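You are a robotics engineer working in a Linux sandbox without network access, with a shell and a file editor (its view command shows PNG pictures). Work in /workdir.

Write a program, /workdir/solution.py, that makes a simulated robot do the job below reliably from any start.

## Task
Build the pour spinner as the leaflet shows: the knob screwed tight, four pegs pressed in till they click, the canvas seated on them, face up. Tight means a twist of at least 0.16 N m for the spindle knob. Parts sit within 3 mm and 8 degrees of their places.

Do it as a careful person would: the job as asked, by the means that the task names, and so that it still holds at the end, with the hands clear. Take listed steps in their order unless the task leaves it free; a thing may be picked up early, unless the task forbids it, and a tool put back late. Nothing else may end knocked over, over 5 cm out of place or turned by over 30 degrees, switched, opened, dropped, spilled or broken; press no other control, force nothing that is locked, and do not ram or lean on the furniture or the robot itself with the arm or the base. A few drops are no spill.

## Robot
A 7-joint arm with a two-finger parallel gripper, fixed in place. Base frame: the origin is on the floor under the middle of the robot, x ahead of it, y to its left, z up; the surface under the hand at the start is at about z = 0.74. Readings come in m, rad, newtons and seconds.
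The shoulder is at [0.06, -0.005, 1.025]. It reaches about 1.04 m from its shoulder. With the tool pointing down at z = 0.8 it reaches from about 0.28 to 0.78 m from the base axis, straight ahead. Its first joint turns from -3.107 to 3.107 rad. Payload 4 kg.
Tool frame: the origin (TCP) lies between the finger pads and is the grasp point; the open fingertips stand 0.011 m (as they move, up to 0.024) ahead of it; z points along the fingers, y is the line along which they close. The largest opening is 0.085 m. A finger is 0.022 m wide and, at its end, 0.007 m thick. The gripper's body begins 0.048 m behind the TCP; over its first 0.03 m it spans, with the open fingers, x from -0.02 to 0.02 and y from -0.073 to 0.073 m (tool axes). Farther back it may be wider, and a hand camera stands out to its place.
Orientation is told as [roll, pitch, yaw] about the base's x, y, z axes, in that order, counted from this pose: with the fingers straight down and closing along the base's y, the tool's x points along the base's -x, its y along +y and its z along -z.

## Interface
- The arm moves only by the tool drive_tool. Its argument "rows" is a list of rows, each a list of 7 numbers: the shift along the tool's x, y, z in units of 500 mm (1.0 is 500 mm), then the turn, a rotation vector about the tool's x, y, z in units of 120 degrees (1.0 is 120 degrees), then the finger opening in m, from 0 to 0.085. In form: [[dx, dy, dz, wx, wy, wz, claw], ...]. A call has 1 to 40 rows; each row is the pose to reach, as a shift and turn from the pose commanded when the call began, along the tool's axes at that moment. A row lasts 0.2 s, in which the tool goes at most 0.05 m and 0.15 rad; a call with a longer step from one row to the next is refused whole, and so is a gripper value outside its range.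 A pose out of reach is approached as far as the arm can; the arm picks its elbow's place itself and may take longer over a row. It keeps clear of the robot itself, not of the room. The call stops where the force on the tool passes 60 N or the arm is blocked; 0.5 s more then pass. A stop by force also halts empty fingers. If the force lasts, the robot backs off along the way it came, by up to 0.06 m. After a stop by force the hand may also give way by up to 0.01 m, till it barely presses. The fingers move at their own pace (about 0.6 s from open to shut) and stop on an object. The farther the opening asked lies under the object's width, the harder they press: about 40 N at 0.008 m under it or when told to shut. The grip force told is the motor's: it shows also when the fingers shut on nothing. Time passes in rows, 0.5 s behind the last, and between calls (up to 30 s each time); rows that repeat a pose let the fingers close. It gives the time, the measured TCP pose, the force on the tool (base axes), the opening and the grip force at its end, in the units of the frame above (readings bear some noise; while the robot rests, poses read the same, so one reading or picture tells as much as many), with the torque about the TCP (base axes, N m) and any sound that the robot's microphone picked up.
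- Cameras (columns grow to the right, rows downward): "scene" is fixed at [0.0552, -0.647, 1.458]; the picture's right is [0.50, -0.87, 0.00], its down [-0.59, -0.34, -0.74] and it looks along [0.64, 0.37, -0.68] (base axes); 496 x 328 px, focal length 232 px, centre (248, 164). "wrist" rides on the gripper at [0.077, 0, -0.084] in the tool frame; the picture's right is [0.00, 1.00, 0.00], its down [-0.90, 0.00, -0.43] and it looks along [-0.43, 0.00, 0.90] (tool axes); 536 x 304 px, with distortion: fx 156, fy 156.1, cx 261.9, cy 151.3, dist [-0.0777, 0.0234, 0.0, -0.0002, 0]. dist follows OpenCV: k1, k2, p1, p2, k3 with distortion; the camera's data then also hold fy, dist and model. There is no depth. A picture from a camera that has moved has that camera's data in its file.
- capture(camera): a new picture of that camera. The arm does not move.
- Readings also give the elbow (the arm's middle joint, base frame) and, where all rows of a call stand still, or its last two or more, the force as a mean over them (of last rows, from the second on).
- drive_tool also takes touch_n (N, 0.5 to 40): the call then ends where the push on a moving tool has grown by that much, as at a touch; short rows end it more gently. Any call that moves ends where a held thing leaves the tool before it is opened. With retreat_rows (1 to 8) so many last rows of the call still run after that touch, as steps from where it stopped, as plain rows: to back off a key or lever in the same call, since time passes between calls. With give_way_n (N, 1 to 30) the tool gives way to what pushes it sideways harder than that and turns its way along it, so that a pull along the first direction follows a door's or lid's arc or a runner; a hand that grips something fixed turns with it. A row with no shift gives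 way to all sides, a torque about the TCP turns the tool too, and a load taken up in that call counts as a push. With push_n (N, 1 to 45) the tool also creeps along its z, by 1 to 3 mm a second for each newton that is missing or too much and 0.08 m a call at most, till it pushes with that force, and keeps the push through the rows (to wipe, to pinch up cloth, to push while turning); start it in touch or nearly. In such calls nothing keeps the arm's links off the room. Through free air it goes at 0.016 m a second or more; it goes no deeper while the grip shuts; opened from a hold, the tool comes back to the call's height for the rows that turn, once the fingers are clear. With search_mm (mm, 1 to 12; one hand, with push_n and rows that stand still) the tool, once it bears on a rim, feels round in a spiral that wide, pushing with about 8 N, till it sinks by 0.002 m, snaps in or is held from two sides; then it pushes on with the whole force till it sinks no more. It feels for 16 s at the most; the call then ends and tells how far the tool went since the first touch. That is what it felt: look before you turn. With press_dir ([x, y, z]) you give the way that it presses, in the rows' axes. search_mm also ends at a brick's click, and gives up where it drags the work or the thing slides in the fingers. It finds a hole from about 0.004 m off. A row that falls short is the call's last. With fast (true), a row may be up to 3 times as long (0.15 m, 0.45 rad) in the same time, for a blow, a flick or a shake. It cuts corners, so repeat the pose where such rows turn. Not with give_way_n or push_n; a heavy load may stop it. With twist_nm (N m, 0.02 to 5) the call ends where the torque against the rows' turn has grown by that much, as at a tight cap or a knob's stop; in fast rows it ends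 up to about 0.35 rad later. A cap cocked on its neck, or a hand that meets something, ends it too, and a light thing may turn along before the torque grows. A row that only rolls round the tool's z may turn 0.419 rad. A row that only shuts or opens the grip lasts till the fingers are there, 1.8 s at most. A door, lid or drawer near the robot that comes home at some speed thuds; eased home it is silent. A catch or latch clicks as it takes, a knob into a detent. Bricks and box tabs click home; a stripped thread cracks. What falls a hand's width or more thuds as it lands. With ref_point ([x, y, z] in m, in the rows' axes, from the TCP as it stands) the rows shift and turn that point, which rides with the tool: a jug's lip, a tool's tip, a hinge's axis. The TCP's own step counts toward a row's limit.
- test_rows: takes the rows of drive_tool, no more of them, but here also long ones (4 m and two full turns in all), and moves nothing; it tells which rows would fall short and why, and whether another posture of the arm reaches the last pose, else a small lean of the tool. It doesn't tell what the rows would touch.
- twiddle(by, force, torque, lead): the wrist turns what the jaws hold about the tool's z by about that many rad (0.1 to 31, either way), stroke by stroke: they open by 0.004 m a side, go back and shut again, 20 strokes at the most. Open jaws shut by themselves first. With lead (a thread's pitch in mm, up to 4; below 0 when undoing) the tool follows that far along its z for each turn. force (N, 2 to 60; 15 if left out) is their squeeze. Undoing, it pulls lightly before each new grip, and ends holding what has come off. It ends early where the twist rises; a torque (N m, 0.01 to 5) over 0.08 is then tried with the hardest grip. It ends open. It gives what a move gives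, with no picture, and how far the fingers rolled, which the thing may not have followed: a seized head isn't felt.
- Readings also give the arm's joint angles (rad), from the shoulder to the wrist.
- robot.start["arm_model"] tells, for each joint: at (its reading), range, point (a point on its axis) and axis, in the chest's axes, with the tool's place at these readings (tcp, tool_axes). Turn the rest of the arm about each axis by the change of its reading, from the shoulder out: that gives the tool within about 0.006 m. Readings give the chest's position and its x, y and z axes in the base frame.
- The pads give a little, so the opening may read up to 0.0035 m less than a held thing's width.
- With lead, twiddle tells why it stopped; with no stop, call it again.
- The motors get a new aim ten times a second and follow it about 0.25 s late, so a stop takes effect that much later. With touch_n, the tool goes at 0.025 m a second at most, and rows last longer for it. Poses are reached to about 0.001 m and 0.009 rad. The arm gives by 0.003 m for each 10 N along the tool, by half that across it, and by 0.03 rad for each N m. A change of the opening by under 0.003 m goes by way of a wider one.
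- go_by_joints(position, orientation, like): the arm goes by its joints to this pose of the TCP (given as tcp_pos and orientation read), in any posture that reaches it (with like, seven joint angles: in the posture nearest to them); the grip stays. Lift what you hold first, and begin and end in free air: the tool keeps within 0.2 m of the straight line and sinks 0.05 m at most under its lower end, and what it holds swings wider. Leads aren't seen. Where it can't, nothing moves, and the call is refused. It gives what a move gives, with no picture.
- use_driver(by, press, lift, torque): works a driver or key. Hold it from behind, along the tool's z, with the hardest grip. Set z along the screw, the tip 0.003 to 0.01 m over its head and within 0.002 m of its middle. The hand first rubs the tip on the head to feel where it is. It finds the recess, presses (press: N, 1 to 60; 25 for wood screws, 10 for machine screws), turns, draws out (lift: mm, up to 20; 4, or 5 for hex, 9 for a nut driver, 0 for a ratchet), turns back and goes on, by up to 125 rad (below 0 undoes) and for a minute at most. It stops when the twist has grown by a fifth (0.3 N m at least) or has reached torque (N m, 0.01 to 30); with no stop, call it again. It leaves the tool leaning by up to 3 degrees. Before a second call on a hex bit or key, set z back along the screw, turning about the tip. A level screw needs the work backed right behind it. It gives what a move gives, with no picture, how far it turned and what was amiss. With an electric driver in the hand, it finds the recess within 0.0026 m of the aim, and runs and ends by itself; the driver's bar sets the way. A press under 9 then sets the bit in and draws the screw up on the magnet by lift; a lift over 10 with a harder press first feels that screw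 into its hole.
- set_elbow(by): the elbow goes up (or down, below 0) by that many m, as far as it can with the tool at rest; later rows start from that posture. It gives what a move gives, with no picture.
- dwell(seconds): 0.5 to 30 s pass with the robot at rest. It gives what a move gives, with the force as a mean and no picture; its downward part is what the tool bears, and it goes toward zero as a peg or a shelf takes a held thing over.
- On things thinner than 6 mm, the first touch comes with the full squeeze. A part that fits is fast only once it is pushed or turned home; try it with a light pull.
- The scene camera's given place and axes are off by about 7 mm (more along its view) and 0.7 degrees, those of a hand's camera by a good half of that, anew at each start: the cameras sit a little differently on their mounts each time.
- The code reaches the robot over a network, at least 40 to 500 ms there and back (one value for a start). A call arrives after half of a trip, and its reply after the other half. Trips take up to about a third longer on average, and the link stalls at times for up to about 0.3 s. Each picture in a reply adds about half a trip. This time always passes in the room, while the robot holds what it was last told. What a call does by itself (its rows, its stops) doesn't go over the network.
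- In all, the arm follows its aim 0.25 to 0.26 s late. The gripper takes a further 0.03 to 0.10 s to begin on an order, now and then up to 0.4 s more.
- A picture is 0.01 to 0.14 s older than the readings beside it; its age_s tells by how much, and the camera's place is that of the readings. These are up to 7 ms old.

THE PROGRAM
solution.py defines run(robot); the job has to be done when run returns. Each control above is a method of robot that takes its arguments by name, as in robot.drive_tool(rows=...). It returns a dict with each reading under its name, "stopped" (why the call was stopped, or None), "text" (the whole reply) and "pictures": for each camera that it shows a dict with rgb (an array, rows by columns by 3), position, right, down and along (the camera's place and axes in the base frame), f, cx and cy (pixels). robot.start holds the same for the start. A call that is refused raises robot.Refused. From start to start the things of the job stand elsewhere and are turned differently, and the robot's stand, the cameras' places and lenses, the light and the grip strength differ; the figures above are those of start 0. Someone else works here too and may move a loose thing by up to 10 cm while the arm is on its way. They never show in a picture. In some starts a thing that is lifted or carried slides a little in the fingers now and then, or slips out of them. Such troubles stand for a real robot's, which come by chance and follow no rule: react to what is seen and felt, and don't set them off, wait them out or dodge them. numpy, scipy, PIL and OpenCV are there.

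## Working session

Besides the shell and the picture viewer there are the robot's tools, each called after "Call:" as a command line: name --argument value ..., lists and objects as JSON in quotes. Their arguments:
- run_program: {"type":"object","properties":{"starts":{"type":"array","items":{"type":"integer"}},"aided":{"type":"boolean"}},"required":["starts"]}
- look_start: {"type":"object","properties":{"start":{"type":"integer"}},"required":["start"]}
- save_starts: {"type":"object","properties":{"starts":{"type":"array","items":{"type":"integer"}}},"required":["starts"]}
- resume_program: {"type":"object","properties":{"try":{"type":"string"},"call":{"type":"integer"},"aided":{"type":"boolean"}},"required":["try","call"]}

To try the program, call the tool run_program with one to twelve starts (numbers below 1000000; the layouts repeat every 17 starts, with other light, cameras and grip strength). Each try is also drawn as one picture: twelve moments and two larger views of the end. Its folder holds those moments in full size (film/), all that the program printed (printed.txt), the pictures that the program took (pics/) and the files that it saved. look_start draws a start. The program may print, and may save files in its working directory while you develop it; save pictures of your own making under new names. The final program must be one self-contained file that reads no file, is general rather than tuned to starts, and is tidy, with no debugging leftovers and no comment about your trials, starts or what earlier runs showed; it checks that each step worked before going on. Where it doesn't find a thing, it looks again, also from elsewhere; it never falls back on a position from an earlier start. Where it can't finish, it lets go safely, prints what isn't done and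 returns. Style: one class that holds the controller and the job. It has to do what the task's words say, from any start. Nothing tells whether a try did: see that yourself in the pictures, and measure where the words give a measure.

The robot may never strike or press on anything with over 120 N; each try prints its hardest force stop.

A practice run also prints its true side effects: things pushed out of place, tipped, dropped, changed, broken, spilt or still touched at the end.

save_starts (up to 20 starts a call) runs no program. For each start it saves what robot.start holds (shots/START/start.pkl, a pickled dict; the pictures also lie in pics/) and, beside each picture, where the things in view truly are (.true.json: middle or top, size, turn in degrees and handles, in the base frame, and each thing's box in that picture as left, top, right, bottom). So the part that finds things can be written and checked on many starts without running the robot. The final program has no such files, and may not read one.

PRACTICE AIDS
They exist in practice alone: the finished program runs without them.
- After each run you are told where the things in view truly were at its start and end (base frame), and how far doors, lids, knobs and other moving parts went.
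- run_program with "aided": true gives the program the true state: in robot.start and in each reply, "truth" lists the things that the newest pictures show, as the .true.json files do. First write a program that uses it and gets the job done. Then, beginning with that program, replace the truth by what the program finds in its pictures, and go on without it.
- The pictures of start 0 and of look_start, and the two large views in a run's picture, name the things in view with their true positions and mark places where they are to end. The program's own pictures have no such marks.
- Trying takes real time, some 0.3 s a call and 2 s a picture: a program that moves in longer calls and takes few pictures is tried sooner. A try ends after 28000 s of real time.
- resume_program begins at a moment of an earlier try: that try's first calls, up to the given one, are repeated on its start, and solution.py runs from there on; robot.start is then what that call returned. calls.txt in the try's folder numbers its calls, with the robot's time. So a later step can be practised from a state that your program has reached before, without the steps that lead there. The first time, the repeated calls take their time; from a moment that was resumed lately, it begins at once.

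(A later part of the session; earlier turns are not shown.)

```bash
cd /workdir && cat src/g_ctrl.py
```

```text
# ---------------------------------------------------------------- the robot and its job

STACK = ("bearing", "hub", "blue arm", "orange arm", "collar", "knob")
SEATS = {"bearing": 0.030, "hub": 0.041, "blue arm": 0.055, "orange arm": 0.055, "collar": 0.069, "knob": 0.0795}
PEGS = ("peg 1", "peg 2", "peg 3", "peg 4")
SPINDLE_TIP, ARM_TOP, PIN = 0.090, 0.069, 0.009
THREAD_MM, KNOB_TORQUE = 1.25, 0.24
# Places to look from: ahead of and left of the tray, height, twist, lean and its bearing.
SURVEY = ((-0.10, 0.22, 0.21, 2.2, 0.3, -1.57), (-0.05, 0.15, 0.20, 1.2, 0.3, 3.14),
          (-0.22, 0.38, 0.22, 0, 0, 0), (-0.02, 0.38, 0.23, 0, 0.55, 0), (-0.02, 0.15, 0.23, 0, 0.5, 0),
          (-0.22, 0.12, 0.22, -0.5, 0, 0), (-0.08, -0.02, 0.21, -1.6, 0.25, 1.57),
          (-0.22, -0.12, 0.22, -0.6, 0, 0), (-0.04, -0.12, 0.23, 0, 0.45, 0),
          (-0.06, -0.27, 0.23, 0, 0.5, -0.5), (-0.24, -0.29, 0.22, -0.2, 0.1, -1.57))


class SpinnerBuilder:
    """Drives the arm and builds the spinner. A step that cannot be done raises RuntimeError."""

    def __init__(self, robot):
        self.robot = robot
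        self.note(robot.start)
        self.aim = self.tool.copy()
        self.claw = OPEN
        chest = frame(robot.start["chest position"], np.array(robot.start["chest axes"]).T)
        joints = np.array(robot.start["arm_model"]["point"])
        self.shoulder = carry(chest, [*joints[0, :2], joints[1, 2]])
        self.mount = np.eye(4)
        self.grey = None
        self.things = {}
        self.held = None
        self.done = []
        self.clouds = {}

    # ------------------------------------------------------------ moving

    def note(self, reply):
        self.reply = reply
        axes = Rotation.from_euler("xyz", reply["orientation"]).as_matrix() @ np.diag([-1.0, 1.0, -1.0])
        self.tool = frame(reply["tcp_pos"], axes)
        self.width = reply["grip_width"]
        self.roll = reply["joint angles"][6]
        return reply

    def rows(self, poses):
        moves = [inverse(self.aim) @ pose for pose in poses]
        return [[*(move[:3, 3] / 0.5).tolist(), *(rotvec_of(move) / np.radians(120)).tolist(), self.claw]
                for move in moves]

    def drive(self, poses, **options):
        """Follows the poses; True if the last one was reached without a stop."""
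        for first in range(0, len(poses), 20):
            leg = poses[first:first + 20]
            reply = self.note(self.robot.drive_tool(rows=self.rows(leg), **options))
            if "row's line" in (reply["stopped"] or ""):
                way = unit((leg[-1] - self.aim)[:3, 3])
                self.aim = shifted(self.aim, way * (way @ (self.tool - self.aim)[:3, 3]))
                return False
            if reply["stopped"] or length((self.tool - leg[-1])[:3, 3]) > 0.012:
                self.aim = self.tool.copy()
                return False
            self.aim = leg[-1]
            if length(reply["ft_force"]) < 3:
                self.aim = between(self.aim, self.tool, 0.5)
        return True

    def move(self, goal, pace=0.045, **options):
        return self.drive(steps(self.aim, goal, pace), **options)

    def settle(self, goal, point=(0, 0, 0), tolerance=0.0006):
        """Moves until a point that rides with the tool is truly where the goal has it."""
        for _ in range(4):
            self.move(goal)
            miss = carry(self.tool, point) - carry(goal, point)
            if length(miss * (1, 1, 0.5)) < tolerance:
                break

    def touch(self, goal, force):
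        """Moves gently toward the goal; True if something was met on the way."""
        return not self.move(goal, 0.01, touch_n=force)

    def set_claw(self, opening):
        self.claw = float(np.clip(opening, 0, OPEN))
        self.drive([self.aim])

    def within_reach(self, tool):
        """The pose, drawn toward the shoulder as far as the arm needs."""
        inward = unit((self.shoulder - backed(tool, WRIST_TO_TCP)[:3, 3]) * (1, 1, 0))
        for _ in range(60):
            if posture(self.shoulder, tool)[0] < FULL_STRETCH - 0.004:
                break
            tool = shifted(tool, 0.005 * inward)
        return tool

    def room(self, tool, opening, ignore=(), load=None, cap=0.03):
        """The least gap between the hand, with what it holds, and the things and table."""
        key = round(opening, 3)
        if key not in self.clouds:
            self.clouds[key] = hand_cloud(key)
        pads, rest = (carry(tool, points) for points in self.clouds[key])
        cloud = np.r_[pads, rest] if load is None else np.r_[pads, rest, carry(tool, load)]
        gap = min(cap, rest[:, 2].min() - TABLE)
        for name, thing in self.things.items():
            if name not in ignore:
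                local = carry(inverse(thing.pose), cloud)
                near = local[np.abs(local).max(1) < thing.body.size + cap]
                gap = min(gap, distance_to(thing.body, near).min(initial=cap))
        return gap

    def route(self, goal, level, inward, long_way):
        """Up to a level, across (drawn toward the robot by `inward`) and down to the goal."""
        ends = [self.within_reach(shifted(pose, (level - pose[2, 3]) * UP
                                          + inward * unit((self.shoulder - pose[:3, 3]) * (1, 1, 0))))
                for pose in (self.aim, goal)]
        legs = [(self.aim, ends[0], False), (*ends, long_way), (ends[1], goal, False)]
        return [pose for a, b, way in legs if np.abs(a - b).max() > 1e-4 for pose in steps(a, b, 0.04, way)]

    def fly(self, goal, opening=None):
        """Goes to a pose in free air by the lowest route that keeps clear of everything."""
        load = None if self.held is None else carry(self.held.pose, self.held.thing.body.points[::3])
        if opening is not None and self.held is None:
            self.claw = opening
        width = max(self.claw, self.width)
        wanted = min(0.02, 0.9 * self.room(self.aim, width, load=load), 0.9 * self.room(goal, width, load=load))
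        rolls = [np.unwrap([self.roll] + [posture(self.shoulder, pose)[2] for pose in steps(self.aim, goal, 0.1, way)])
                 for way in (False, True)]
        long_way = abs(rolls[1][-1]) < abs(rolls[0][-1]) - 1
        lowest, best = max(self.aim[2, 3], goal[2, 3]), (-np.inf, [])
        for rise, inward in ((0, 0), (0.03, 0), (0.06, 0), (0.1, 0), (0.06, 0.08), (0.15, 0), (0.15, 0.1), (0.22, 0.15)):
            poses = self.route(goal, lowest + rise, inward, long_way)
            gap = min((self.room(pose, width, load=load) for pose in poses), default=np.inf)
            best = max(best, (gap, poses), key=lambda entry: entry[0])
            if gap >= wanted:
                break
        if not self.drive(best[1]):
            self.check_hold()
            self.move(self.within_reach(shifted(self.aim, max(0.0, TABLE + 0.27 - self.aim[2, 3]) * UP)))
            self.by_joints(self.within_reach(shifted(goal, max(0.0, TABLE + 0.27 - goal[2, 3]) * UP)))
            if not self.move(goal):
                raise RuntimeError("the arm could not get to its next place")
        self.check_hold()

    def by_joints(self, goal):
        angles = Rotation.from_matrix(goal[:3, :3] @ np.diag([-1.0, 1.0, -1.0])).as_euler("xyz")
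        try:
            self.note(self.robot.go_by_joints(position=goal[:3, 3].tolist(), orientation=angles.tolist()))
        except self.robot.Refused as refusal:
            raise RuntimeError("the arm could not change its posture") from refusal
        self.aim = self.tool.copy()

    # ------------------------------------------------------------ looking

    def look(self):
        picture = self.robot.capture(camera="wrist")["pictures"]["wrist"]
        return mounted(make_view(picture, self.tool, self.width), self.mount)

    def view_pose(self, point, distance, aside=0.0):
        """A tool pose that has the point in the open part of the picture."""
        outward = bearing_of(point - self.shoulder)
        options = [frame(point - axes @ (0.03, 0, distance), axes) for axes in
                   (hand(outward + aside + twist, lean, outward) for lean in np.arange(0, 1.05, 0.15)
                    for twist in (0, -0.7, 0.7))]
        return min(options, key=lambda tool: min(strain(self.shoulder, tool), 50) + tilt_of(-tool)
                   + 20 * above(self.room(tool, OPEN), 0.025, 0))

    def sweep(self):
        """Pictures of the whole work area."""
        tray, side, views = self.things["tray"].pose[:3, 3], np.sign(self.roll), []
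        for ahead, left, height, twist, lean, toward in SURVEY:
            axes = hand(twist * side, lean, toward * side) if abs(twist) > 0.4 else hand(twist, lean, toward)
            self.fly(self.within_reach(frame(tray + (ahead, left, height), axes)), OPEN)
            views.append(self.look())
        return views

    def work_area(self):
        x, y = self.things["tray"].pose[:2, 3]
        return x - 0.38, x + 0.36, y - 0.54, y + 0.62

    def survey(self):
        """Finds the tray, calibrates the hand's camera on the table's specks and finds everything else."""
        views = [make_view(self.robot.start["pictures"]["wrist"], self.tool, self.width)]
        for y in (0.0, -0.35, 0.3, None):
            tray = find_tray(views[-1:], (0.25, 1.0, -0.8, 0.6))
            if tray is not None or y is None:
                break
            self.fly(frame((0.5, y, TABLE + 0.28), hand(0, 0.3, 0)), OPEN)
            views.append(self.look())
        if tray is None:
            raise RuntimeError("the spinner's base is nowhere to be seen")
        self.things["tray"] = Record(body=SHAPES["tray"], pose=tray)
        views += self.sweep()
        area = self.work_area()
        for search in (14, 3):
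            tracks = speck_tracks(views, area, tray[:3, 3], search)
            if len(tracks) >= 30:
                self.mount = solve_mount(views, tracks)
                views = [mounted(view, self.mount) for view in views]
        self.things["tray"].pose = fit(nearest_views(views, tray[:3, 3], 7), SHAPES["tray"], tray,
                                       (0.01, 0.01, 0, 0, 0, 0), reaches=(8, 6, 4, 2, 1.5, 1.5)).pose
        level = overhead(views, area, TABLE, 0.01)
        self.grey = np.median(level.colour[level.cover > 0.2], 0)
        leaflet = find_leaflet(views, tray[:3, 3])
        if leaflet is not None:
            self.things["leaflet"] = Record(body=slab(0.33, 0.44, 0.15), pose=leaflet @ frame((0, 0, -0.143)))
        for index, pose in enumerate(find_bottles(views, area, self.grey)):
            self.things[f"bottle {index}"] = Record(body=SHAPES["bottle"], pose=pose)
        for names in [("canvas",), ("rack",)] + [(name,) for name in STACK] + [PEGS]:
            for name, thing in zip(names, self.spot(names[0], views, area, len(names))):
                self.things[name] = thing

    def spot(self, name, views, area, count=1):
        """What the pictures show of one kind of thing within an area, on places that nothing else takes up."""
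        kind = "peg" if name in PEGS else name
        tray = self.things["tray"].pose[:3, 3]
        others = [thing for other, thing in self.things.items() if other != name]
        floors = [TABLE + 0.04] if kind == "canvas" else [TABLE, TABLE + TRAY_FLOOR]
        found = []
        for look in [LOOKS[kind]] + [LOOKS["lying peg"]] * (kind == "peg"):
            for floor in floors:
                in_tray = floor == TABLE + TRAY_FLOOR
                part = area
                if in_tray:
                    part = (max(area[0], tray[0] - 0.14), min(area[1], tray[0] + 0.14),
                            max(area[2], tray[1] - 0.14), min(area[3], tray[1] + 0.14))
                if min(part[1] - part[0], part[3] - part[2]) < 0.03 or len(found) >= count + (kind == "peg") * 4:
                    continue

                def allowed(grid):
                    free = (np.linalg.norm((grid - tray)[..., :2], axis=2) < TRAY_RADIUS) == in_tray
                    for thing in others:
                        local = carry(inverse(thing.pose), grid)
                        near = np.abs(local).max(2) < thing.body.size + 0.01
                        free[near] &= distance_to(thing.body, local[near]) > 0.003
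                    return free

                found += [thing for thing in candidates(views, look, part, floor, self.grey, count + 2, allowed)
                          if thing.score > look.least]
        apart = []
        for thing in sorted(found, key=lambda thing: -thing.score):
            if all(length(middle_of(thing) - middle_of(other)) > 0.02 for other in apart):
                apart.append(thing)
        return apart[:count]

    def search(self, name):
        """Looks for a thing around where it was last seen, then from elsewhere, then everywhere."""
        last = self.things.pop(name, None)
        views = []
        if last is not None:
            x, y = last.pose[:2, 3]
            for aside in (0.0, 1.5, -1.5):
                self.fly(self.view_pose(np.array([x, y, TABLE]), 0.2, aside), OPEN)
                views.append(self.look())
                for thing in self.spot(name, views, (x - 0.22, x + 0.22, y - 0.22, y + 0.22)):
                    self.things[name] = thing
                    return
        for thing in self.spot(name, views + self.sweep(), self.work_area()):
            self.things[name] = thing
            return
        raise RuntimeError(f"the {name} is nowhere to be seen")

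    def confirm(self, name, view):
        """Corrects a thing's place from a near picture; False if it is not where it was thought to be."""
        thing = self.things[name]
        others = [(other.body, other.pose) for key, other in self.things.items()
                  if key != name and length((other.pose - thing.pose)[:3, 3]) < 0.15]
        result = fit([view], thing.body, thing.pose, (0.003, 0.003, 0, 0, 0, 0.05 * (len(thing.look.yaws) > 1)), others)
        there = (result.support > 0.33 and result.seen > 25
                 and face_tint([view], thing.look, result.pose, self.grey) > 0.3)
        if there:
            thing.pose = result.pose
        return there

    def find_spindle(self, view):
        """Measures the tray anew, which may have been pushed; returns the foot of its spindle."""
        tray = self.things["tray"]
        result = fit([view], tray.body, tray.pose, (0.002, 0.002, 0, 0, 0, 0), reaches=(3, 2, 1.5, 1.5))
        if result.support < 0.35:
            x, y = tray.pose[:2, 3]
            result.pose = find_tray([view], (x - 0.28, x + 0.28, y - 0.28, y + 0.28))
        if result.pose is not None:
            shift = (result.pose - tray.pose)[:3, 3]
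            for name in ["tray"] + self.done:
                self.things[name].pose = shifted(self.things[name].pose, shift)
        return tray.pose[:3, 3]
```

```bash
cd /workdir && cat src/h_job.py; cat dev/dbg.py; cat dev/mk dev/L
```

```text
    def find_rotor(self, view):
        """Measures how the arms are turned on the spindle, and moves the seated pegs along."""
        arms = [name for name in ("blue arm", "orange arm") if name in self.done]
        last = self.things["blue arm"].pose
        guesses = [upright(last[:3, 3], bearing_of(last[:3, 0]) + yaw) for yaw in np.radians(range(-90, 90, 2))]
        tints = np.array([sum(face_tint([view], LOOKS[name], guess @ upright((0, 0, 0), index * np.pi / 2), self.grey)
                              for index, name in enumerate(arms)) for guess in guesses])
        near_best = np.flatnonzero(tints >= 0.9 * tints.max())
        start = guesses[int(np.median(near_best))] if tints[45] < 0.9 * tints.max() else guesses[45]
        others = [(self.things[name].body, self.things[name].pose) for name in self.done[4:]]
        if self.held is not None:
            others.append((self.held.thing.body, self.tool @ self.held.pose))
        result = fit([view], SHAPES["rotor" if len(arms) == 2 else "blue arm"], start,
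                     (0.0002, 0.0002, 0.0005, 0.015, 0.015, 0.08), others, (6, 4, 3, 2, 1.5, 1.5))
        if result.support > 0.3:
            for name in self.done[2:]:
                self.things[name].pose = result.pose @ inverse(last) @ self.things[name].pose
        return result.support > 0.3

    # ------------------------------------------------------------ handling

    def check_hold(self):
        """Notices that the held thing has left the fingers."""
        if self.held is not None and self.width < self.held.width - 0.007:
            held, self.held = self.held, None
            held.thing.pose = upright([*(self.tool @ held.pose)[:2, 3], TABLE])
            self.things[held.name] = held.thing
            raise RuntimeError(f"the {held.name} slipped out of the fingers")

    def check_in_hand(self, view):
        """Measures how the held thing sits in the fingers."""
        held = self.held
        pivot = carry(inverse(held.pose), (0, 0, tip_ahead(held.width) - 0.008))
        result = fit([view], held.thing.body, self.tool @ held.pose, (0.003, 0.0005, 0.001, 0.005, 0.02, 0.005),
                     reaches=(6, 4, 3, 2, 1.5, 1.5), about=pivot, axes=self.tool[:3, :3])
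        if result.support > 0.3:
            held.pose = inverse(self.tool) @ result.pose

    def best_place(self, in_hand, width, places, rise):
        """Of the (cost, pose) places for a thing held like this, the easiest: its cost and pose."""
        rated = []
        for cost, place in places:
            tool = place @ inverse(in_hand)
            rated.append((cost + strain(self.shoulder, tool) + strain(self.shoulder, shifted(tool, rise * UP)), place))
        for cost, place in sorted(rated, key=lambda entry: entry[0]):
            if cost == np.inf:
                break
            if self.room(place @ inverse(in_hand), width + 0.01, ("tray",) + STACK[:2], cap=0.01) > 0.0005:
                return cost, place
        return np.inf, None

    def choose_grip(self, name, places, rise):
        """The easiest grip with room around it, and whether it also serves to set the thing in its place."""
        thing, rated = self.things[name], []
        for grip in grips_for(thing):
            poses = grip.tool, backed(grip.tool, 0.06), shifted(grip.tool, 0.04 * UP)
            grip.cost += max(strain(self.shoulder, pose) for pose in poses)
            rated += [grip] if grip.cost < np.inf else []
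        direct, indirect, tried = (np.inf, None), (np.inf, None), 0
        for grip in sorted(rated, key=lambda grip: grip.cost):
            if grip.cost > min(direct[0], indirect[0] + 6) or tried > 60:
                break
            gap = self.room(grip.tool, grip.opening, (name,), cap=0.012)
            if gap > 0.001:
                gap = min(gap, *(self.room(pose, grip.opening, (name,), cap=0.012) for pose in
                                 (backed(grip.tool, 0.03), backed(grip.tool, 0.06), shifted(grip.tool, 0.03 * UP))))
            if gap > 0.001:
                tried += 1
                cost = grip.cost + 2 * above(gap, 0.008, 0.001)
                onward = self.best_place(inverse(grip.tool) @ thing.pose, grip.width, places, rise)[0]
                onward += np.inf if name == "knob" and tilt_of(-grip.tool) > 0.02 or grip.askew else 0
                direct = min(direct, (cost + onward, grip), key=lambda entry: entry[0])
                indirect = min(indirect, (cost, grip), key=lambda entry: entry[0])
        if indirect[1] is None:
            raise RuntimeError(f"there is no room to take the {name}")
        return direct[1] or indirect[1], direct[1] is not None

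    def pick(self, name, places, rise):
        """Takes a thing up so that it can go to one of the places, setting it down between if need be."""
        for _ in range(7):
            if name not in self.things:
                self.search(name)
            thing = self.things[name]
            planned = thing.pose
            grip, direct = self.choose_grip(name, places, rise)
            self.fly(backed(grip.tool, 0.06), grip.opening)
            view = self.look()
            if not self.confirm(name, view):
                x, y = planned[:2, 3]
                nearby = self.spot(name, [view], (x - 0.2, x + 0.2, y - 0.2, y + 0.2))
                if nearby:
                    self.things[name] = nearby[0]
                else:
                    self.search(name)
            elif self.grasp(name, grip, thing.pose @ inverse(planned) @ grip.tool):
                if direct:
                    return
                self.put_down()
        raise RuntimeError(f"the {name} could not be taken up")

    def grasp(self, name, grip, tool):
        thing = self.things[name]
        self.settle(backed(tool, 0.025))
        if not self.touch(tool, 4) or length((self.tool - tool)[:3, 3]) < 0.002:
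            self.settle(tool, tolerance=0.001)
            self.set_claw(0)
            if abs(self.width - grip.width) < 0.005:
                in_hand = inverse(self.tool) @ thing.pose
                if len(thing.look.yaws) > 1:
                    long_axis = in_hand[:3, 2 if name in PEGS else 0]
                    in_hand = turned(in_hand, swing(long_axis, unit(long_axis * (1, 0, 1))))
                in_hand[1, 3] = 0
                self.held = Record(name=name, thing=self.things.pop(name), pose=in_hand, width=self.width)
                self.move(shifted(self.aim, 0.04 * UP), 0.02)
                self.check_hold()
                return True
            self.set_claw(grip.opening)
        self.move(backed(self.aim, 0.05), 0.02)
        return False

    def let_go(self, pose):
        """Opens the fingers on a thing that now rests at the pose, and draws back."""
        held, self.held = self.held, None
        held.thing.pose = pose
        self.things[held.name] = held.thing
        self.set_claw(held.width + 0.012)
        self.move(self.within_reach(backed(self.aim, 0.05)), 0.02)

    def put_down(self):
        """Sets the held thing on a free spot of the table where it is easy to take again."""
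        held, tray = self.held, self.things["tray"].pose[:3, 3]
        if held.name in PEGS:
            held.thing.look = LOOKS["lying peg"]
        spots = []
        for spot in level_grid((tray[0] - 0.27, tray[0] - 0.04, tray[1] - 0.1, tray[1] + 0.45), TABLE, 0.03).reshape(-1, 3):
            outward = bearing_of(spot - self.shoulder)
            for yaw in (outward + np.pi, outward):
                pose = held.thing.look.pose(spot, yaw)
                if held.name in PEGS:
                    side = inverse(held.pose)[:3, 1]
                    spins = [pose @ upright((0, 0, 0), way * np.pi / 2 - bearing_of(side)) for way in (-1, 1)]
                    pose = max(spins, key=lambda spun: -(spun @ inverse(held.pose))[2, 2])
                points = carry(pose, held.thing.body.points[::4])
                gap = min(distance_to(thing.body, carry(inverse(thing.pose), points)).min() for thing in self.things.values())
                spots.append((8 * above(gap, 0.07, 0.01) + length(spot - tray) + 3 * (yaw == outward), pose))
        place = self.best_place(held.pose, held.width, spots, 0.04)[1]
        if place is None:
            raise RuntimeError(f"there is no free spot to set the {held.name} down")
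        tool = place @ inverse(held.pose)
        self.fly(shifted(tool, 0.02 * UP))
        self.touch(shifted(tool, -0.006 * UP), 3)
        held.thing.floor = TABLE
        self.let_go(place)

    # ------------------------------------------------------------ the job

    def seats(self, name):
        """The (cost, pose) places that a part may take on the spindle."""
        tray = self.things["tray"].pose
        spot = tray[:3, 3] + SEATS[name] * UP
        if name == "orange arm":
            yaw = bearing_of(self.things["blue arm"].pose[:3, 0])
            return [(0, upright(spot, yaw + way * np.pi / 2)) for way in (-1, 1)]
        yaws = np.arange(24) * np.pi / 12
        return [(3 * abs(np.cos(yaw)) * (name == "blue arm"), upright(spot, yaw)) for yaw in yaws]

    def thread_on(self, name):
        """Lowers the held part over the spindle until it meets its seat; returns that seat."""
        held, rise = self.held, SPINDLE_TIP - SEATS[name]
        seat = self.best_place(held.pose, held.width, self.seats(name), rise + 0.015)[1]
        if seat is None:
            raise RuntimeError(f"the {name} cannot reach the spindle")
        nudges = [(0, 0), (0, 0), (2.5, 0), (-2.5, 0), (0, 2.5), (0, -2.5), (5, 0), (-5, 0)]
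        for attempt, nudge in enumerate(nudges):
            if attempt < 2:
                self.fly(shifted(seat, (rise + 0.015) * UP) @ inverse(held.pose))
                view = self.look()
                self.check_in_hand(view)
                self.find_spindle(view)
                if name == "orange arm":
                    self.find_rotor(view)
                seat = min((place for _, place in self.seats(name)),
                           key=lambda place: length(rotvec_of(inverse(place) @ seat)))
            tool = seat @ inverse(held.pose)
            tool = shifted(tool, (nudge[0] * np.cross(tool[:3, 1], -UP) + nudge[1] * tool[:3, 1]) / 1000)
            self.settle(shifted(tool, (rise + 0.005) * UP), held.pose[:3, 3])
            self.touch(shifted(tool, -0.004 * UP), 5)
            self.check_hold()
            depth = TABLE + SPINDLE_TIP - (self.tool @ held.pose)[2, 3]
            if depth > (0.0017 if name == "knob" else 0.007):
                return seat
            self.move(shifted(tool, (rise + 0.005) * UP), 0.02)
        raise RuntimeError(f"the {name} did not go onto the spindle")

    def height_on_spindle(self, name, view):
        """How far a part on the spindle stands above its seat; None if it is not to be seen there."""
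        thing = self.things[name]
        start = frame(self.things["tray"].pose[:3, 3] + SEATS[name] * UP, thing.pose[:3, :3])
        spins = 0.08 * name.endswith("arm")
        fits = [fit([view], thing.body, shifted(start, z * UP), (0.0003, 0.0003, 0.003, 0, 0, spins),
                    [(SHAPES["tray"], self.things["tray"].pose)]) for z in (0, 0.007, 0.014)]
        best = max(fits, key=lambda result: result.support)
        if best.support < 0.3 or face_tint([view], thing.look, best.pose, self.grey) < 0.25:
            return None
        thing.pose = best.pose
        return best.pose[2, 3] - start[2, 3]

    def stack(self, name):
        """Takes one part and seats it on the spindle."""
        self.pick(name, self.seats(name), SPINDLE_TIP - SEATS[name] + 0.015)
        seat = self.thread_on(name)
        if name == "knob":
            self.tighten(seat)
        else:
            self.work_down(seat)
            self.let_go(seat)
        self.fly(self.view_pose(seat[:3, 3], 0.085), OPEN)
        view = self.look()
        self.find_spindle(view)
        height = self.height_on_spindle(name, view)
        if height is None:
            raise RuntimeError(f"the {name} is not on the spindle")
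        if height > 0.003:
            print(name, "stands high", height)

    def work_down(self, seat):
        """Wriggles a part that has caught on its way down the spindle."""
        held = self.held
        for twist in (0, 0.03, -0.03, 0.06, -0.06):
            high = (self.tool @ held.pose)[2, 3] - seat[2, 3]
            if high < 0.003:
                return
            tool = turned(seat, twist * UP) @ inverse(held.pose)
            self.move(shifted(tool, (high + 0.002) * UP), 0.01)
            self.settle(shifted(tool, (high + 0.002) * UP), held.pose[:3, 3])
            self.touch(shifted(tool, -0.004 * UP), 6)
            self.check_hold()

    def tighten(self, seat):
        """Screws the knob down until the twist rises to its torque."""
        held, self.held = self.held, None
        held.thing.pose = seat
        self.things["knob"] = held.thing
        turned_by = 0.0
        for _ in range(6):
            reply = self.note(self.robot.twiddle(by=25, force=15, torque=KNOB_TORQUE, lead=THREAD_MM))
            self.aim, self.claw = self.tool.copy(), self.width
            turned_by += reply["fingers rolled"]
            if "torque asked for" in (reply["stopped"] or ""):
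                break
        else:
            raise RuntimeError("the knob did not come tight")
        self.set_claw(0.06)
        self.move(self.within_reach(shifted(self.aim, 0.04 * UP)), 0.02)

    def holes(self):
        """The (cost, pose) places for a peg in the arms' empty holes."""
        rotor, places = self.things["blue arm"].pose, []
        seated = [self.things[name].pose[:3, 3] for name in self.done if name in PEGS]
        for angle in np.arange(4) * np.pi / 2:
            hole = carry(rotor, PEG_RADIUS * heading(angle) + (0.014 - PIN) * UP)
            if all(length(hole - peg) > 0.03 for peg in seated):
                places += [(0, upright(hole, yaw)) for yaw in np.arange(18) * np.pi / 9]
        return places

    def press_peg(self, name):
        """Takes one peg and presses it into an empty hole until it clicks."""
        self.pick(name, self.holes(), PIN + 0.015)
        held = self.held
        seat = self.best_place(held.pose, held.width, self.holes(), PIN + 0.015)[1]
        if seat is None:
            raise RuntimeError(f"the {name} cannot reach a hole")
        nudges = [(0, 0), (0, 0), (1.5, 0), (-1.5, 0), (0, 1.5), (0, -1.5), (3, 0), (-3, 0)]
        for attempt, nudge in enumerate(nudges):
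            self.fly(shifted(seat, (PIN + 0.012) * UP) @ inverse(held.pose))
            view = self.look()
            self.check_in_hand(view)
            self.find_spindle(view)
            self.find_rotor(view)
            hole = min((place[:3, 3] for _, place in self.holes()), key=lambda spot: length(spot - seat[:3, 3]))
            seat = frame(hole, seat[:3, :3])
            tool = seat @ inverse(held.pose)
            tool = shifted(tool, (nudge[0] * np.cross(tool[:3, 1], -UP) + nudge[1] * tool[:3, 1]) / 1000)
            self.settle(shifted(tool, (PIN + 0.003) * UP), held.pose[:3, 3], 0.0004)
            self.touch(shifted(tool, -0.008 * UP), 2)
            self.check_hold()
            depth = hole[2] + PIN - (self.tool @ held.pose)[2, 3]
            if depth > 0.004 and self.press_home():
                self.move(tool, 0.01)
                self.let_go(seat)
                return
        raise RuntimeError(f"the {name} did not go into its hole")

    def press_home(self):
        """Presses down in short steps until a click is heard or the push grows too hard."""
        for _ in range(14):
            self.aim = shifted(self.aim, 0 * UP)
            self.move(shifted(self.aim, -0.002 * UP), 0.002)
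            if self.reply.get("heard"):
                return True
            if self.reply["ft_force"][2] > 19:
                break
        return False

    def build(self):
        self.survey()
        for name in STACK + PEGS:
            for attempt in range(4):
                try:
                    self.press_peg(name) if name in PEGS else self.stack(name)
                    self.done.append(name)
                    break
                except RuntimeError as trouble:
                    print(trouble)
                    if self.held is not None:
                        self.move(self.within_reach(shifted(self.aim, 0.04 * UP)), 0.02)
                        self.put_down()
            else:
                print("not done:", name)
                return
        self.fly(self.view_pose(self.things["tray"].pose[:3, 3] + 0.1 * UP, 0.1), OPEN)
        self.look()


def run(robot):
    SpinnerBuilder(robot).build()

# ======== debugging wrapper (development only) ========
import pickle, builtins, time, traceback, functools
np.set_printoptions(precision=4, suppress=True, linewidth=220)
_log = open('log.txt', 'w')
def LOG(*a): builtins.print(*a, file=_log, flush=True)
def print(*a): LOG('PRINT', *a); builtins.print(*a)
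_N = {'ball bearing':'bearing','hub disc':'hub','brass collar':'collar','blue spinner arm':'blue arm','orange spinner arm':'orange arm','spindle knob':'knob','canvas peg':'peg','square canvas':'canvas','peg rack':'rack','canvas rest':'rest','spinner base':'tray'}
class Rec:
    def __init__(s, r): s.r = r; s.start = r.start; s.Refused = r.Refused; s.n = 0; s.pics = 0; s.truth = r.start.get('truth'); s.f = open('calls.pkl', 'wb'); pickle.dump(r.start, s.f)
    def __getattr__(s, k):
        def f(**kw):
            s.n += 1
            try: rep = getattr(s.r, k)(**kw)
            except s.Refused as e: LOG('REFUSED', k, e); raise
            pickle.dump((k, kw, rep), s.f); s.f.flush()
            if k == 'capture': s.truth = rep.get('truth'); s.pics += 1
            else:
                odd = {a: b for a, b in rep.items() if not a.startswith('stopped') and a not in ('mean force','tcp_pos','orientation','ft_force','moment','grip_width','gripper_force','time_s','text','pictures','truth','joint angles','elbow','chest position','chest axes',"joints allow a turn about the tool's z of")}
                LOG(f'    #{s.n}', k[:5], len(kw.get('rows', ())), {a: b for a, b in kw.items() if a != 'rows'} or '', rep.get('tcp_pos'), 'F', rep.get('ft_force'), 'w', rep.get('grip_width'), 't', rep.get('time_s'), (rep.get('stopped') or '')[:70], odd or '')
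            return rep
        return f
def true_of(b, name, pose):
    kind = 'peg' if name.startswith('peg') else name
    h = SHAPES[kind].points[:, 2].max() if kind != 'tray' else 0.09
    c = carry(pose, h / 2 * UP)
    L = [t for t in b.robot.truth or [] if _N.get(t['name']) == kind]
    if not L: return f'{name} at {c.round(4)} tilt {np.degrees(tilt_of(pose)):.1f}'
    t = min(L, key=lambda t: length(np.array(t['centre']) - c)); e = (c - np.array(t['centre']) - 0.0005 * UP) * 1000
    y = f" yawerr {np.degrees(wrap(bearing_of(pose[:3,0])-np.radians(t['yaw']),np.pi/2)):.1f}" if kind.endswith('arm') or kind == 'canvas' else ''
    return f"{name} true {t['centre']} err {e.round(1)} tilt {np.degrees(tilt_of(pose)):.1f}/{t['tilt']}{y}"
_fit = fit; _last = [None]
def fit(*a, **k): r = _fit(*a, **k); _last[0] = r; return r
def sup(): return f'sup {_last[0].support:.2f}/{_last[0].seen:.0f}'
def hook(name, after=None, before=None):
    if not hasattr(SpinnerBuilder, name): return
    f = getattr(SpinnerBuilder, name)
    def g(s, *a, **k):
        if before: LOG(before(s, *a))
        t0 = time.process_time(); r = f(s, *a, **k); dt = time.process_time() - t0
        if after: LOG(after(s, r, *a), f'[{dt:.0f}s]' if dt > 3 else '')
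        return r
    setattr(SpinnerBuilder, name, g)
def _look(s, r):
    pickle.dump(dict(view=r, things={k: (v.pose) for k, v in s.things.items()}, held=s.held and (s.held.name, s.held.pose), truth=s.robot.truth, grey=s.grey), open(f'v{s.robot.pics:03d}.pkl', 'wb')) if False else None
    pickle.dump(dict(things={k: v.pose for k, v in s.things.items()}, held=s.held and (s.held.name, s.held.pose), truth=s.robot.truth, grey=s.grey, mount=s.mount, tool=s.tool, width=s.width, call=s.robot.n, done=list(s.done)), open(f'v{s.robot.pics:03d}.pkl', 'wb'))
    return f'  look v{s.robot.pics} #{s.robot.n}'
hook('look', _look)
hook('survey', lambda s, r: 'SURVEY mount ' + str((s.mount[:3, 3] * 1000).round(1)) + '\n' + '\n'.join(f'  {k} {t.pose[:3,3].round(3)} {getattr(t,"score",0):.2f}' for k, t in s.things.items()))
hook('confirm', lambda s, r, n, v: f'  confirm {r} {sup()} ' + true_of(s, n, s.things[n].pose))
hook('check_in_hand', lambda s, r, v: f'  in hand {sup()} {(s.held.pose[:3,3]*1000).round(1)} ' + true_of(s, s.held.name, s.tool @ s.held.pose), lambda s, v: f'  prior         {(s.held.pose[:3,3]*1000).round(1)} ' + true_of(s, s.held.name, s.tool @ s.held.pose))
hook('find_spindle', lambda s, r, v: f'  spindle {sup()} {r[:2]} ' + true_of(s, 'tray', s.things['tray'].pose))
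hook('find_rotor', lambda s, r, v: f'  rotor {r} {sup()} yaw {np.degrees(bearing_of(s.things["blue arm"].pose[:3,0])):.1f} ' + true_of(s, 'blue arm', s.things['blue arm'].pose))
hook('height_on_spindle', lambda s, r, n, v: f'  height {r and round(r*1000,1)} ' + true_of(s, n, s.things[n].pose))
hook('choose_grip', lambda s, r, n, *a: f'  grip {n} direct {r[1]} cost {r[0].cost:.2f} lean {np.degrees(tilt_of(-r[0].tool)):.0f} open {r[0].opening:.3f} posture {np.round(posture(s.shoulder,r[0].tool),2)}')
hook('spot', lambda s, r, n, *a: f'  spot {n} {[(t.pose[:3,3].round(3),round(t.score,2),round(tilt_of(t.pose),1)) for t in r]}')
hook('touch', lambda s, r, *a: f'  touch {r}' + (f' z {(s.tool@s.held.pose)[2,3]-TABLE:.4f}' if s.held else ''))
for _n in ('stack', 'press_peg', 'search', 'put_down', 'by_joints', 'lay_canvas'): hook(_n, None, lambda s, *a, n=_n: f'== {n} {a[0] if a and isinstance(a[0],str) else ""} #{s.robot.n}')
def run(robot):
    b = SpinnerBuilder(Rec(robot))
    try: b.build()
    except Exception: LOG(traceback.format_exc()); raise
    LOG('END', b.done, 'cpu', time.process_time())
#!/bin/bash
# mk [clean] : builds solution.py
cd /workdir; cat src/[a-y]_*.py > solution.py; [ "$1" = clean ] || cat dev/dbg.py $1 >> solution.py; python -m py_compile solution.py; wc -l solution.py
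#!/bin/bash
# L start [all] : newest log of that start
cd /workdir; d=$(ls -d runs/*_start$1 | tail -1); if [ -n "$2" ]; then cat $d/log.txt; else grep -v -e '^    #' -e '  look' $d/log.txt; fi | cut -c1-200
```

```bash
cd /workdir && dev/L 111; ls runs/015_start111 | head -80; ls runs
```

```text
  spot canvas [(array([ 0.599, -0.578,  0.781]), np.float64(0.8), 0.0)] [3s]
  spot rack [(array([ 0.606, -0.46 ,  0.74 ]), np.float64(0.75), 0.0)] [5s]
  spot bearing [(array([ 0.394, -0.194,  0.74 ]), np.float64(0.74), 0.0)] 
  spot hub [(array([0.571, 0.075, 0.74 ]), np.float64(0.83), 0.0)] 
  spot blue arm [(array([ 0.587, -0.096,  0.74 ]), np.float64(0.77), 0.0)] [4s]
  spot orange arm [(array([0.386, 0.007, 0.74 ]), np.float64(0.82), 0.0)] [5s]
  spot collar [(array([ 0.704, -0.04 ,  0.74 ]), np.float64(0.79), 0.0)] 
  spot knob [(array([ 0.594, -0.003,  0.74 ]), np.float64(0.75), 0.0)] 
  spot peg 1 [(array([ 0.448, -0.193,  0.74 ]), np.float64(0.69), 0.0), (array([ 0.408, -0.544,  0.74 ]), np.float64(0.65), 0.0), (array([ 0.352, -0.39 ,  0.74 ]), np.float64(0.6), 0.0), (array([ 0.72
SURVEY mount [4.5 1.7 7.6]
  tray [ 0.618 -0.269  0.74 ] 0.00
  leaflet [ 1.006 -0.335  0.799] 0.00
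  bottle 0 [0.908 0.089 0.74 ] 0.00
  bottle 1 [ 0.918 -0.63   0.74 ] 0.00
  bottle 2 [0.928 0.17  0.74 ] 0.00
  canvas [ 0.599 -0.578  0.781] 0.80
  rack [ 0.606 -0.46   0.74 ] 0.75
  bearing [ 0.394 -0.194  0.74 ] 0.74
  hub [0.571 0.075 0.74 ] 0.83
  blue arm [ 0.587 -0.096  0.74 ] 0.77
  orange arm [0.386 0.007 0.74 ] 0.82
  collar [ 0.704 -0.04   0.74 ] 0.79
  knob [ 0.594 -0.003  0.74 ] 0.75
  peg 1 [ 0.448 -0.193  0.74 ] 0.69
  peg 2 [ 0.408 -0.544  0.74 ] 0.65
  peg 3 [ 0.352 -0.39   0.74 ] 0.60
  peg 4 [ 0.729 -0.529  0.74 ] 0.58 [43s]
== stack bearing #22
  grip bearing direct True cost 0.00 lean 0 open 0.052 posture [0.39 0.43 0.  ] 
  confirm True sup 0.78/295 bearing true [0.394, -0.194, 0.745] err [-0.3 -0.5  0.5] tilt 0.0/0 
  touch False 
  prior         [-0.   0.  25.2] bearing true [0.618, -0.269, 0.847] err [-0.2 -0.4  0.1] tilt 0.3/0
  in hand sup 0.80/349 [-0.7  0.7 24.7] bearing true [0.618, -0.269, 0.847] err [-1.1 -0.7  0.6] tilt 0.4/0 
  spindle sup 0.39/762 [ 0.6177 -0.2684] tray true [0.621, -0.27, 0.785] err [-3.3  1.6  0. ] tilt 0.0/0 
  touch True z 0.0789 
  touch True z 0.0303 
  spindle sup 0.69/652 [ 0.6205 -0.2707] tray true [0.621, -0.27, 0.785] err [-0.5 -0.7  0. ] tilt 0.0/0 
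  height 1.8 bearing true [0.621, -0.27, 0.775] err [-0.6 -0.5  2.3] tilt 0.0/0 
== stack hub #49
  grip hub direct True cost 0.00 lean 0 open 0.068 posture [0.52 0.72 0.12] 
  confirm False sup 0.06/237 hub true [0.631, 0.052, 0.747] err [-60.   23.4   0. ] tilt 0.0/0 
  spot hub [(array([0.626, 0.054, 0.74 ]), np.float64(0.72), 0.0)] 
  grip hub direct True cost 0.00 lean 0 open 0.068 posture [ 0.57  0.84 -0.09] 
  confirm False sup 0.13/238 hub true [0.649, 0.046, 0.747] err [-23.1   7.6   0. ] tilt 0.0/0 
  spot hub [(array([0.649, 0.045, 0.74 ]), np.float64(0.75), 0.0)] 
  grip hub direct True cost 0.00 lean 0 open 0.068 posture [ 0.59  0.9  -0.08] 
  confirm True sup 0.75/238 hub true [0.649, 0.046, 0.747] err [-0.  -0.8  0. ] tilt 0.0/0 
  touch False 
  prior         [-0.5  0.  23.4] hub true [0.619, -0.271, 0.851] err [ 0.3 -0.3 -0.1] tilt 0.0/0
  in hand sup 0.59/257 [-0.5  0.4 22.6] hub true [0.619, -0.271, 0.851] err [ 0.1 -0.6  0.7] tilt 0.1/0 
  spindle sup 0.68/782 [ 0.6204 -0.2705] tray true [0.621, -0.27, 0.785] err [-0.6 -0.5  0. ] tilt 0.0/0 
  touch True z 0.0419 
  spindle sup 0.65/682 [ 0.6207 -0.2705] tray true [0.621, -0.27, 0.785] err [-0.3 -0.5  0. ] tilt 0.0/0 
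  height 2.8 hub true [0.621, -0.27, 0.788] err [ 0.  -1.   2.8] tilt 0.0/0 
== stack blue arm #75
  grip blue arm direct True cost 0.00 lean 0 open 0.038 posture [0.51 0.7  0.13] 
  confirm True sup 0.83/369 blue arm true [0.587, -0.095, 0.747] err [-0.2 -0.9  0. ] tilt 0.0/0 yawerr -0.2 
  touch False 
  prior         [28.2  0.  25.3] blue arm true [0.622, -0.27, 0.853] err [-0.4 -0.3 -0.1] tilt 0.1/0 yawerr -0.7
  in hand sup 0.79/262 [27.7  0.9 25.5] blue arm true [0.622, -0.27, 0.853] err [-1.3  0.2 -0.4] tilt 0.2/0 yawerr -0.5 
  spindle sup 0.59/629 [ 0.6203 -0.27  ] tray true [0.621, -0.27, 0.785] err [-0.7  0.   0. ] tilt 0.0/0 
  touch True z 0.0772 
  touch True z 0.0778 
  touch False z 0.0543 
  spindle sup 0.61/722 [ 0.6207 -0.2704] tray true [0.621, -0.27, 0.785] err [-0.3 -0.4  0. ] tilt 0.0/0 
  height -0.5 blue arm true [0.621, -0.27, 0.802] err [-0.5 -0.4 -0.5] tilt 0.0/0 yawerr 0.1 
== stack orange arm #103
  grip orange arm direct True cost 0.34 lean 8 open 0.038 posture [0.33 0.36 0.97] 
  confirm True sup 0.87/356 orange arm true [0.385, 0.007, 0.747] err [1.1 0.4 0. ] tilt 0.0/0 yawerr 0.1 
  touch False 
  prior         [29.9  0.  23.8] orange arm true [0.622, -0.268, 0.851] err [0.8 0.4 0.3] tilt 0.2/0 yawerr -0.6
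  in hand sup 0.86/242 [29.3  0.7 24.6] orange arm true [0.622, -0.268, 0.851] err [ 0.  -0.3 -0.4] tilt 0.3/0 yawerr -0.6 
  spindle sup 0.52/624 [ 0.6207 -0.2707] tray true [0.621, -0.27, 0.785] err [-0.3 -0.7  0. ] tilt 0.0/0 
  rotor True sup 0.73/393 yaw 92.1 blue arm true [0.621, -0.27, 0.802] err [-0.5 -0.7 -0.5] tilt 0.1/0 yawerr 0.1 
  touch True z 0.0708 
  touch False z 0.0539 
  spindle sup 0.56/718 [ 0.6203 -0.2703] tray true [0.621, -0.27, 0.785] err [-0.7 -0.3  0. ] tilt 0.0/0 
  height 0.4 orange arm true [0.621, -0.27, 0.802] err [-0.7 -0.1  0.4] tilt 0.0/0 yawerr 0.2 
== stack collar #128
  grip collar direct True cost 0.00 lean 0 open 0.043 posture [0.65 1.07 0.06] 
  confirm True sup 0.76/134 collar true [0.704, -0.04, 0.745] err [ 0.  -0.7  0. ] tilt 0.0/0 
  touch False 
  prior         [ 0.9  0.  25.1] collar true [0.62, -0.27, 0.85] err [ 0.3 -0.8  0.1] tilt 0.3/0
  in hand sup 0.71/133 [-0.4  0.4 25.2] collar true [0.62, -0.27, 0.85] err [-1.  -0.5  0. ] tilt 0.2/0 
  spindle sup 0.61/753 [ 0.6202 -0.2704] tray true [0.621, -0.27, 0.785] err [-0.8 -0.4  0. ] tilt 0.0/0 
  touch True z 0.0685 
  spindle sup 0.57/766 [ 0.6205 -0.2705] tray true [0.621, -0.27, 0.785] err [-0.5 -0.5  0. ] tilt 0.0/0 
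  height -0.9 collar true [0.621, -0.27, 0.814] err [-0.4 -0.6 -0.9] tilt 0.0/0 
== stack knob #146
  grip knob direct True cost 0.00 lean 0 open 0.050 posture [0.54 0.76 0.01] 
  confirm True sup 0.59/209 knob true [0.593, -0.003, 0.749] err [ 0.2 -0.7 -0.2] tilt 0.0/0 
  touch False 
  prior         [ 0.2  0.  25.8] knob true [0.621, -0.271, 0.854] err [-1.  -0.1  1.2] tilt 0.3/2
  in hand sup 0.53/234 [ 0.   0.1 26.2] knob true [0.621, -0.271, 0.854] err [-1.3 -0.1  0.8] tilt 0.7/2 
  spindle sup 0.62/765 [ 0.6202 -0.2701] tray true [0.621, -0.27, 0.785] err [-0.8 -0.1  0. ] tilt 0.0/0 
  touch True z 0.0854 
  spindle sup 0.55/787 [ 0.6205 -0.2703] tray true [0.621, -0.27, 0.785] err [-0.5 -0.3  0. ] tilt 0.0/0 
  height 1.3 knob true [0.621, -0.27, 0.828] err [-0.3 -0.6  1.5] tilt 0.0/0 
== press_peg peg 1 #167
  grip peg 1 direct True cost 0.00 lean 0 open 0.040 posture [ 0.44  0.62 -0.06] 
  confirm True sup 0.39/142 peg 1 true [0.448, -0.193, 0.767] err [ 0.1 -0.5  0.5] tilt 0.0/0 
  touch False 
  prior         [-0.2  0.  57.7] peg 1 true [0.549, -0.273, 0.845] err [-0.8 -0.6 -0.3] tilt 0.1/1
  in hand sup 0.60/197 [-0.5  0.1 57.9] peg 1 true [0.549, -0.273, 0.845] err [-1.4 -0.4 -0.5] tilt 0.6/1 
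  spindle sup 0.53/595 [ 0.6211 -0.2706] tray true [0.621, -0.27, 0.785] err [ 0.1 -0.6  0. ] tilt 0.0/0 
  rotor True sup 0.79/975 yaw 91.9 blue arm true [0.621, -0.27, 0.802] err [-0.4 -0.2  0.1] tilt 0.6/0 yawerr -0.1 
  touch True z 0.0653 
  prior         [-0.5  0.1 57.9] peg 1 true [0.549, -0.273, 0.849] err [-1.2 -0.3 -0.6] tilt 0.1/1
  in hand sup 0.58/194 [-0.2  0.3 58.1] peg 1 true [0.549, -0.273, 0.849] err [-1.2 -0.6 -0.8] tilt 0.5/1 
  spindle sup 0.51/604 [ 0.6206 -0.2705] tray true [0.621, -0.27, 0.785] err [-0.4 -0.5  0. ] tilt 0.0/0 
  rotor True sup 0.81/977 yaw 91.9 blue arm true [0.621, -0.27, 0.802] err [-0.9 -0.3  0.1] tilt 0.2/0 yawerr -0.1 
  touch True z 0.0649 
  prior         [-0.2  0.3 58.1] peg 1 true [0.547, -0.272, 0.848] err [-0.9 -0.8 -0. ] tilt 0.2/1
  in hand sup 0.58/199 [-0.1  0.2 58.1] peg 1 true [0.547, -0.272, 0.848] err [-1.1 -0.7 -0.1] tilt 0.7/1 
  spindle sup 0.49/602 [ 0.6204 -0.2705] tray true [0.621, -0.27, 0.785] err [-0.6 -0.5  0. ] tilt 0.0/0 
  rotor True sup 0.80/969 yaw 91.7 blue arm true [0.621, -0.27, 0.802] err [-1.2 -0.2  0. ] tilt 0.3/0 yawerr -0.3 
  touch True z 0.0653 
  prior         [-0.1  0.2 58.1] peg 1 true [0.548, -0.272, 0.849] err [-1.1 -0.2 -0.4] tilt 0.4/2
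  in hand sup 0.55/199 [-0.3  0.1 58.1] peg 1 true [0.548, -0.272, 0.849] err [-1.1 -0.1 -0.4] tilt 0.3/2 
  spindle sup 0.52/600 [ 0.6204 -0.2702] tray true [0.621, -0.27, 0.785] err [-0.6 -0.2  0. ] tilt 0.0/0 
  rotor True sup 0.82/975 yaw 92.1 blue arm true [0.621, -0.27, 0.802] err [-0.9  0.1  0.2] tilt 0.3/0 yawerr 0.1 
  touch True z 0.0653 
== press_peg peg 2 #211
  grip peg 2 direct True cost 0.00 lean 0 open 0.040 posture [ 0.65  1.13 -0.04] 
  confirm True sup 0.59/142 peg 2 true [0.408, -0.544, 0.767] err [-1.1  0.2  0.5] tilt 0.0/0 
  touch False 
  prior         [ 0.2  0.  57.8] peg 2 true [0.619, -0.197, 0.848] err [-0.6  0.4  0.4] tilt 0.2/1
  in hand sup 0.55/194 [ 0.1  0.4 58.1] peg 2 true [0.619, -0.197, 0.848] err [-1.1  0.1  0.1] tilt 0.6/1 
  spindle sup 0.50/671 [ 0.6203 -0.2706] tray true [0.621, -0.27, 0.785] err [-0.7 -0.6  0. ] tilt 0.0/0 
  rotor True sup 0.77/999 yaw 91.1 blue arm true [0.621, -0.27, 0.802] err [-0.8 -0.2 -0.4] tilt 0.7/0 yawerr 0.1 
  touch True z 0.0638 
== press_peg peg 3 #237
  grip peg 3 direct True cost 0.00 lean 0 open 0.040 posture [0.49 0.73 0.14] 
  confirm True sup 0.42/143 peg 3 true [0.353, -0.39, 0.767] err [-0.7 -0.7  0.5] tilt 0.0/0 
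  touch False 
  prior         [-0.6  0.  57.9] peg 3 true [0.623, -0.342, 0.849] err [-1.8  0.2 -0.6] tilt 0.6/1
  in hand sup 0.43/193 [ 0.4  0.2 57.8] peg 3 true [0.623, -0.342, 0.849] err [-1.4 -0.2 -0.5] tilt 0.7/1 
  spindle sup 0.61/727 [ 0.6206 -0.2704] tray true [0.621, -0.27, 0.785] err [-0.4 -0.4  0. ] tilt 0.0/0 
  rotor True sup 0.74/731 yaw 91.3 blue arm true [0.621, -0.27, 0.802] err [-0.7 -0.3 -0.5] tilt 1.3/0 yawerr -0.7 
  touch True z 0.0660 
  prior         [ 0.4  0.2 57.8] peg 3 true [0.622, -0.342, 0.846] err [ 0.4 -0.3  0.3] tilt 0.2/1
  in hand sup 0.46/193 [-0.4  0.3 57.6] peg 3 true [0.622, -0.342, 0.846] err [-0.5 -0.   0.5] tilt 0.2/1 
  spindle sup 0.61/722 [ 0.6205 -0.2702] tray true [0.621, -0.27, 0.785] err [-0.5 -0.2  0. ] tilt 0.0/0 
  rotor True sup 0.73/716 yaw 91.6 blue arm true [0.621, -0.27, 0.802] err [-0.9  0.1 -0.2] tilt 0.1/0 yawerr 0.6 
  touch True z 0.0644 
== press_peg peg 4 #268
  grip peg 4 direct True cost 0.84 lean 32 open 0.040 posture [ 0.68  0.63 -0.23] 
  confirm True sup 0.72/125 peg 4 true [0.729, -0.528, 0.767] err [-0.4 -0.6  0.5] tilt 0.0/0 
  touch False 
  prior         [-24.    0.   51.3] peg 4 true [0.692, -0.268, 0.848] err [-0.4 -0.3  0.2] tilt 0.2/0
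  in hand sup 0.68/124 [-23.9   0.2  51.6] peg 4 true [0.692, -0.268, 0.848] err [-0.2 -0.5  0. ] tilt 0.3/0 
  spindle sup 0.41/449 [ 0.6209 -0.2706] tray true [0.621, -0.27, 0.785] err [-0.1 -0.6  0. ] tilt 0.0/0 
  rotor False sup 0.07/178 yaw 91.6 blue arm true [0.621, -0.27, 0.802] err [-0.5 -0.3 -0.2] tilt 0.1/0 yawerr -0.4 
  touch True z 0.0668 
  prior         [-23.9   0.2  51.6] peg 4 true [0.692, -0.269, 0.848] err [ 0.5 -0.5  0.3] tilt 0.4/0
  in hand sup 0.68/124 [-24.2   0.4  51.7] peg 4 true [0.692, -0.269, 0.848] err [ 0.3 -0.8 -0. ] tilt 0.3/0 
  spindle sup 0.43/448 [ 0.6209 -0.2706] tray true [0.621, -0.27, 0.785] err [-0.1 -0.6  0. ] tilt 0.0/0 
  rotor False sup 0.06/161 yaw 91.6 blue arm true [0.62, -0.27, 0.802] err [ 0.5 -0.2 -0.2] tilt 0.1/0 yawerr -0.4 
  touch True z 0.0638 
END ['bearing', 'hub', 'blue arm', 'orange arm', 'collar', 'knob', 'peg 1', 'peg 2', 'peg 3', 'peg 4'] cpu 76.172658421
calls.pkl
calls.txt
film
film.png
log.txt
pics
printed.txt
solution.py
v001.pkl
v002.pkl
v003.pkl
v004.pkl
v005.pkl
v006.pkl
v007.pkl
v008.pkl
v009.pkl
v010.pkl
v011.pkl
v012.pkl
v013.pkl
v014.pkl
v015.pkl
v016.pkl
v017.pkl
v018.pkl
v019.pkl
v020.pkl
v021.pkl
v022.pkl
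v023.pkl
v024.pkl
v025.pkl
v026.pkl
v027.pkl
v028.pkl
v029.pkl
v030.pkl
v031.pkl
v032.pkl
v033.pkl
v034.pkl
v035.pkl
v036.pkl
v037.pkl
v038.pkl
v039.pkl
v040.pkl
v041.pkl
v042.pkl
v043.pkl
v044.pkl
v045.pkl
002_start0
003_start0
004_start0
004_start2
005_start0
006_start1
007_start0
008_start0
009_start0
010_start0
011_start0
012_start7
013_start102
013_start103
013_start104
013_start105
013_start106
013_start107
013_start108
013_start109
013_start110
014_start102
014_start103
014_start106
014_start108
014_start111
014_start112
014_start113
014_start114
014_start115
014_start116
014_start117
014_start118
015_start111
```

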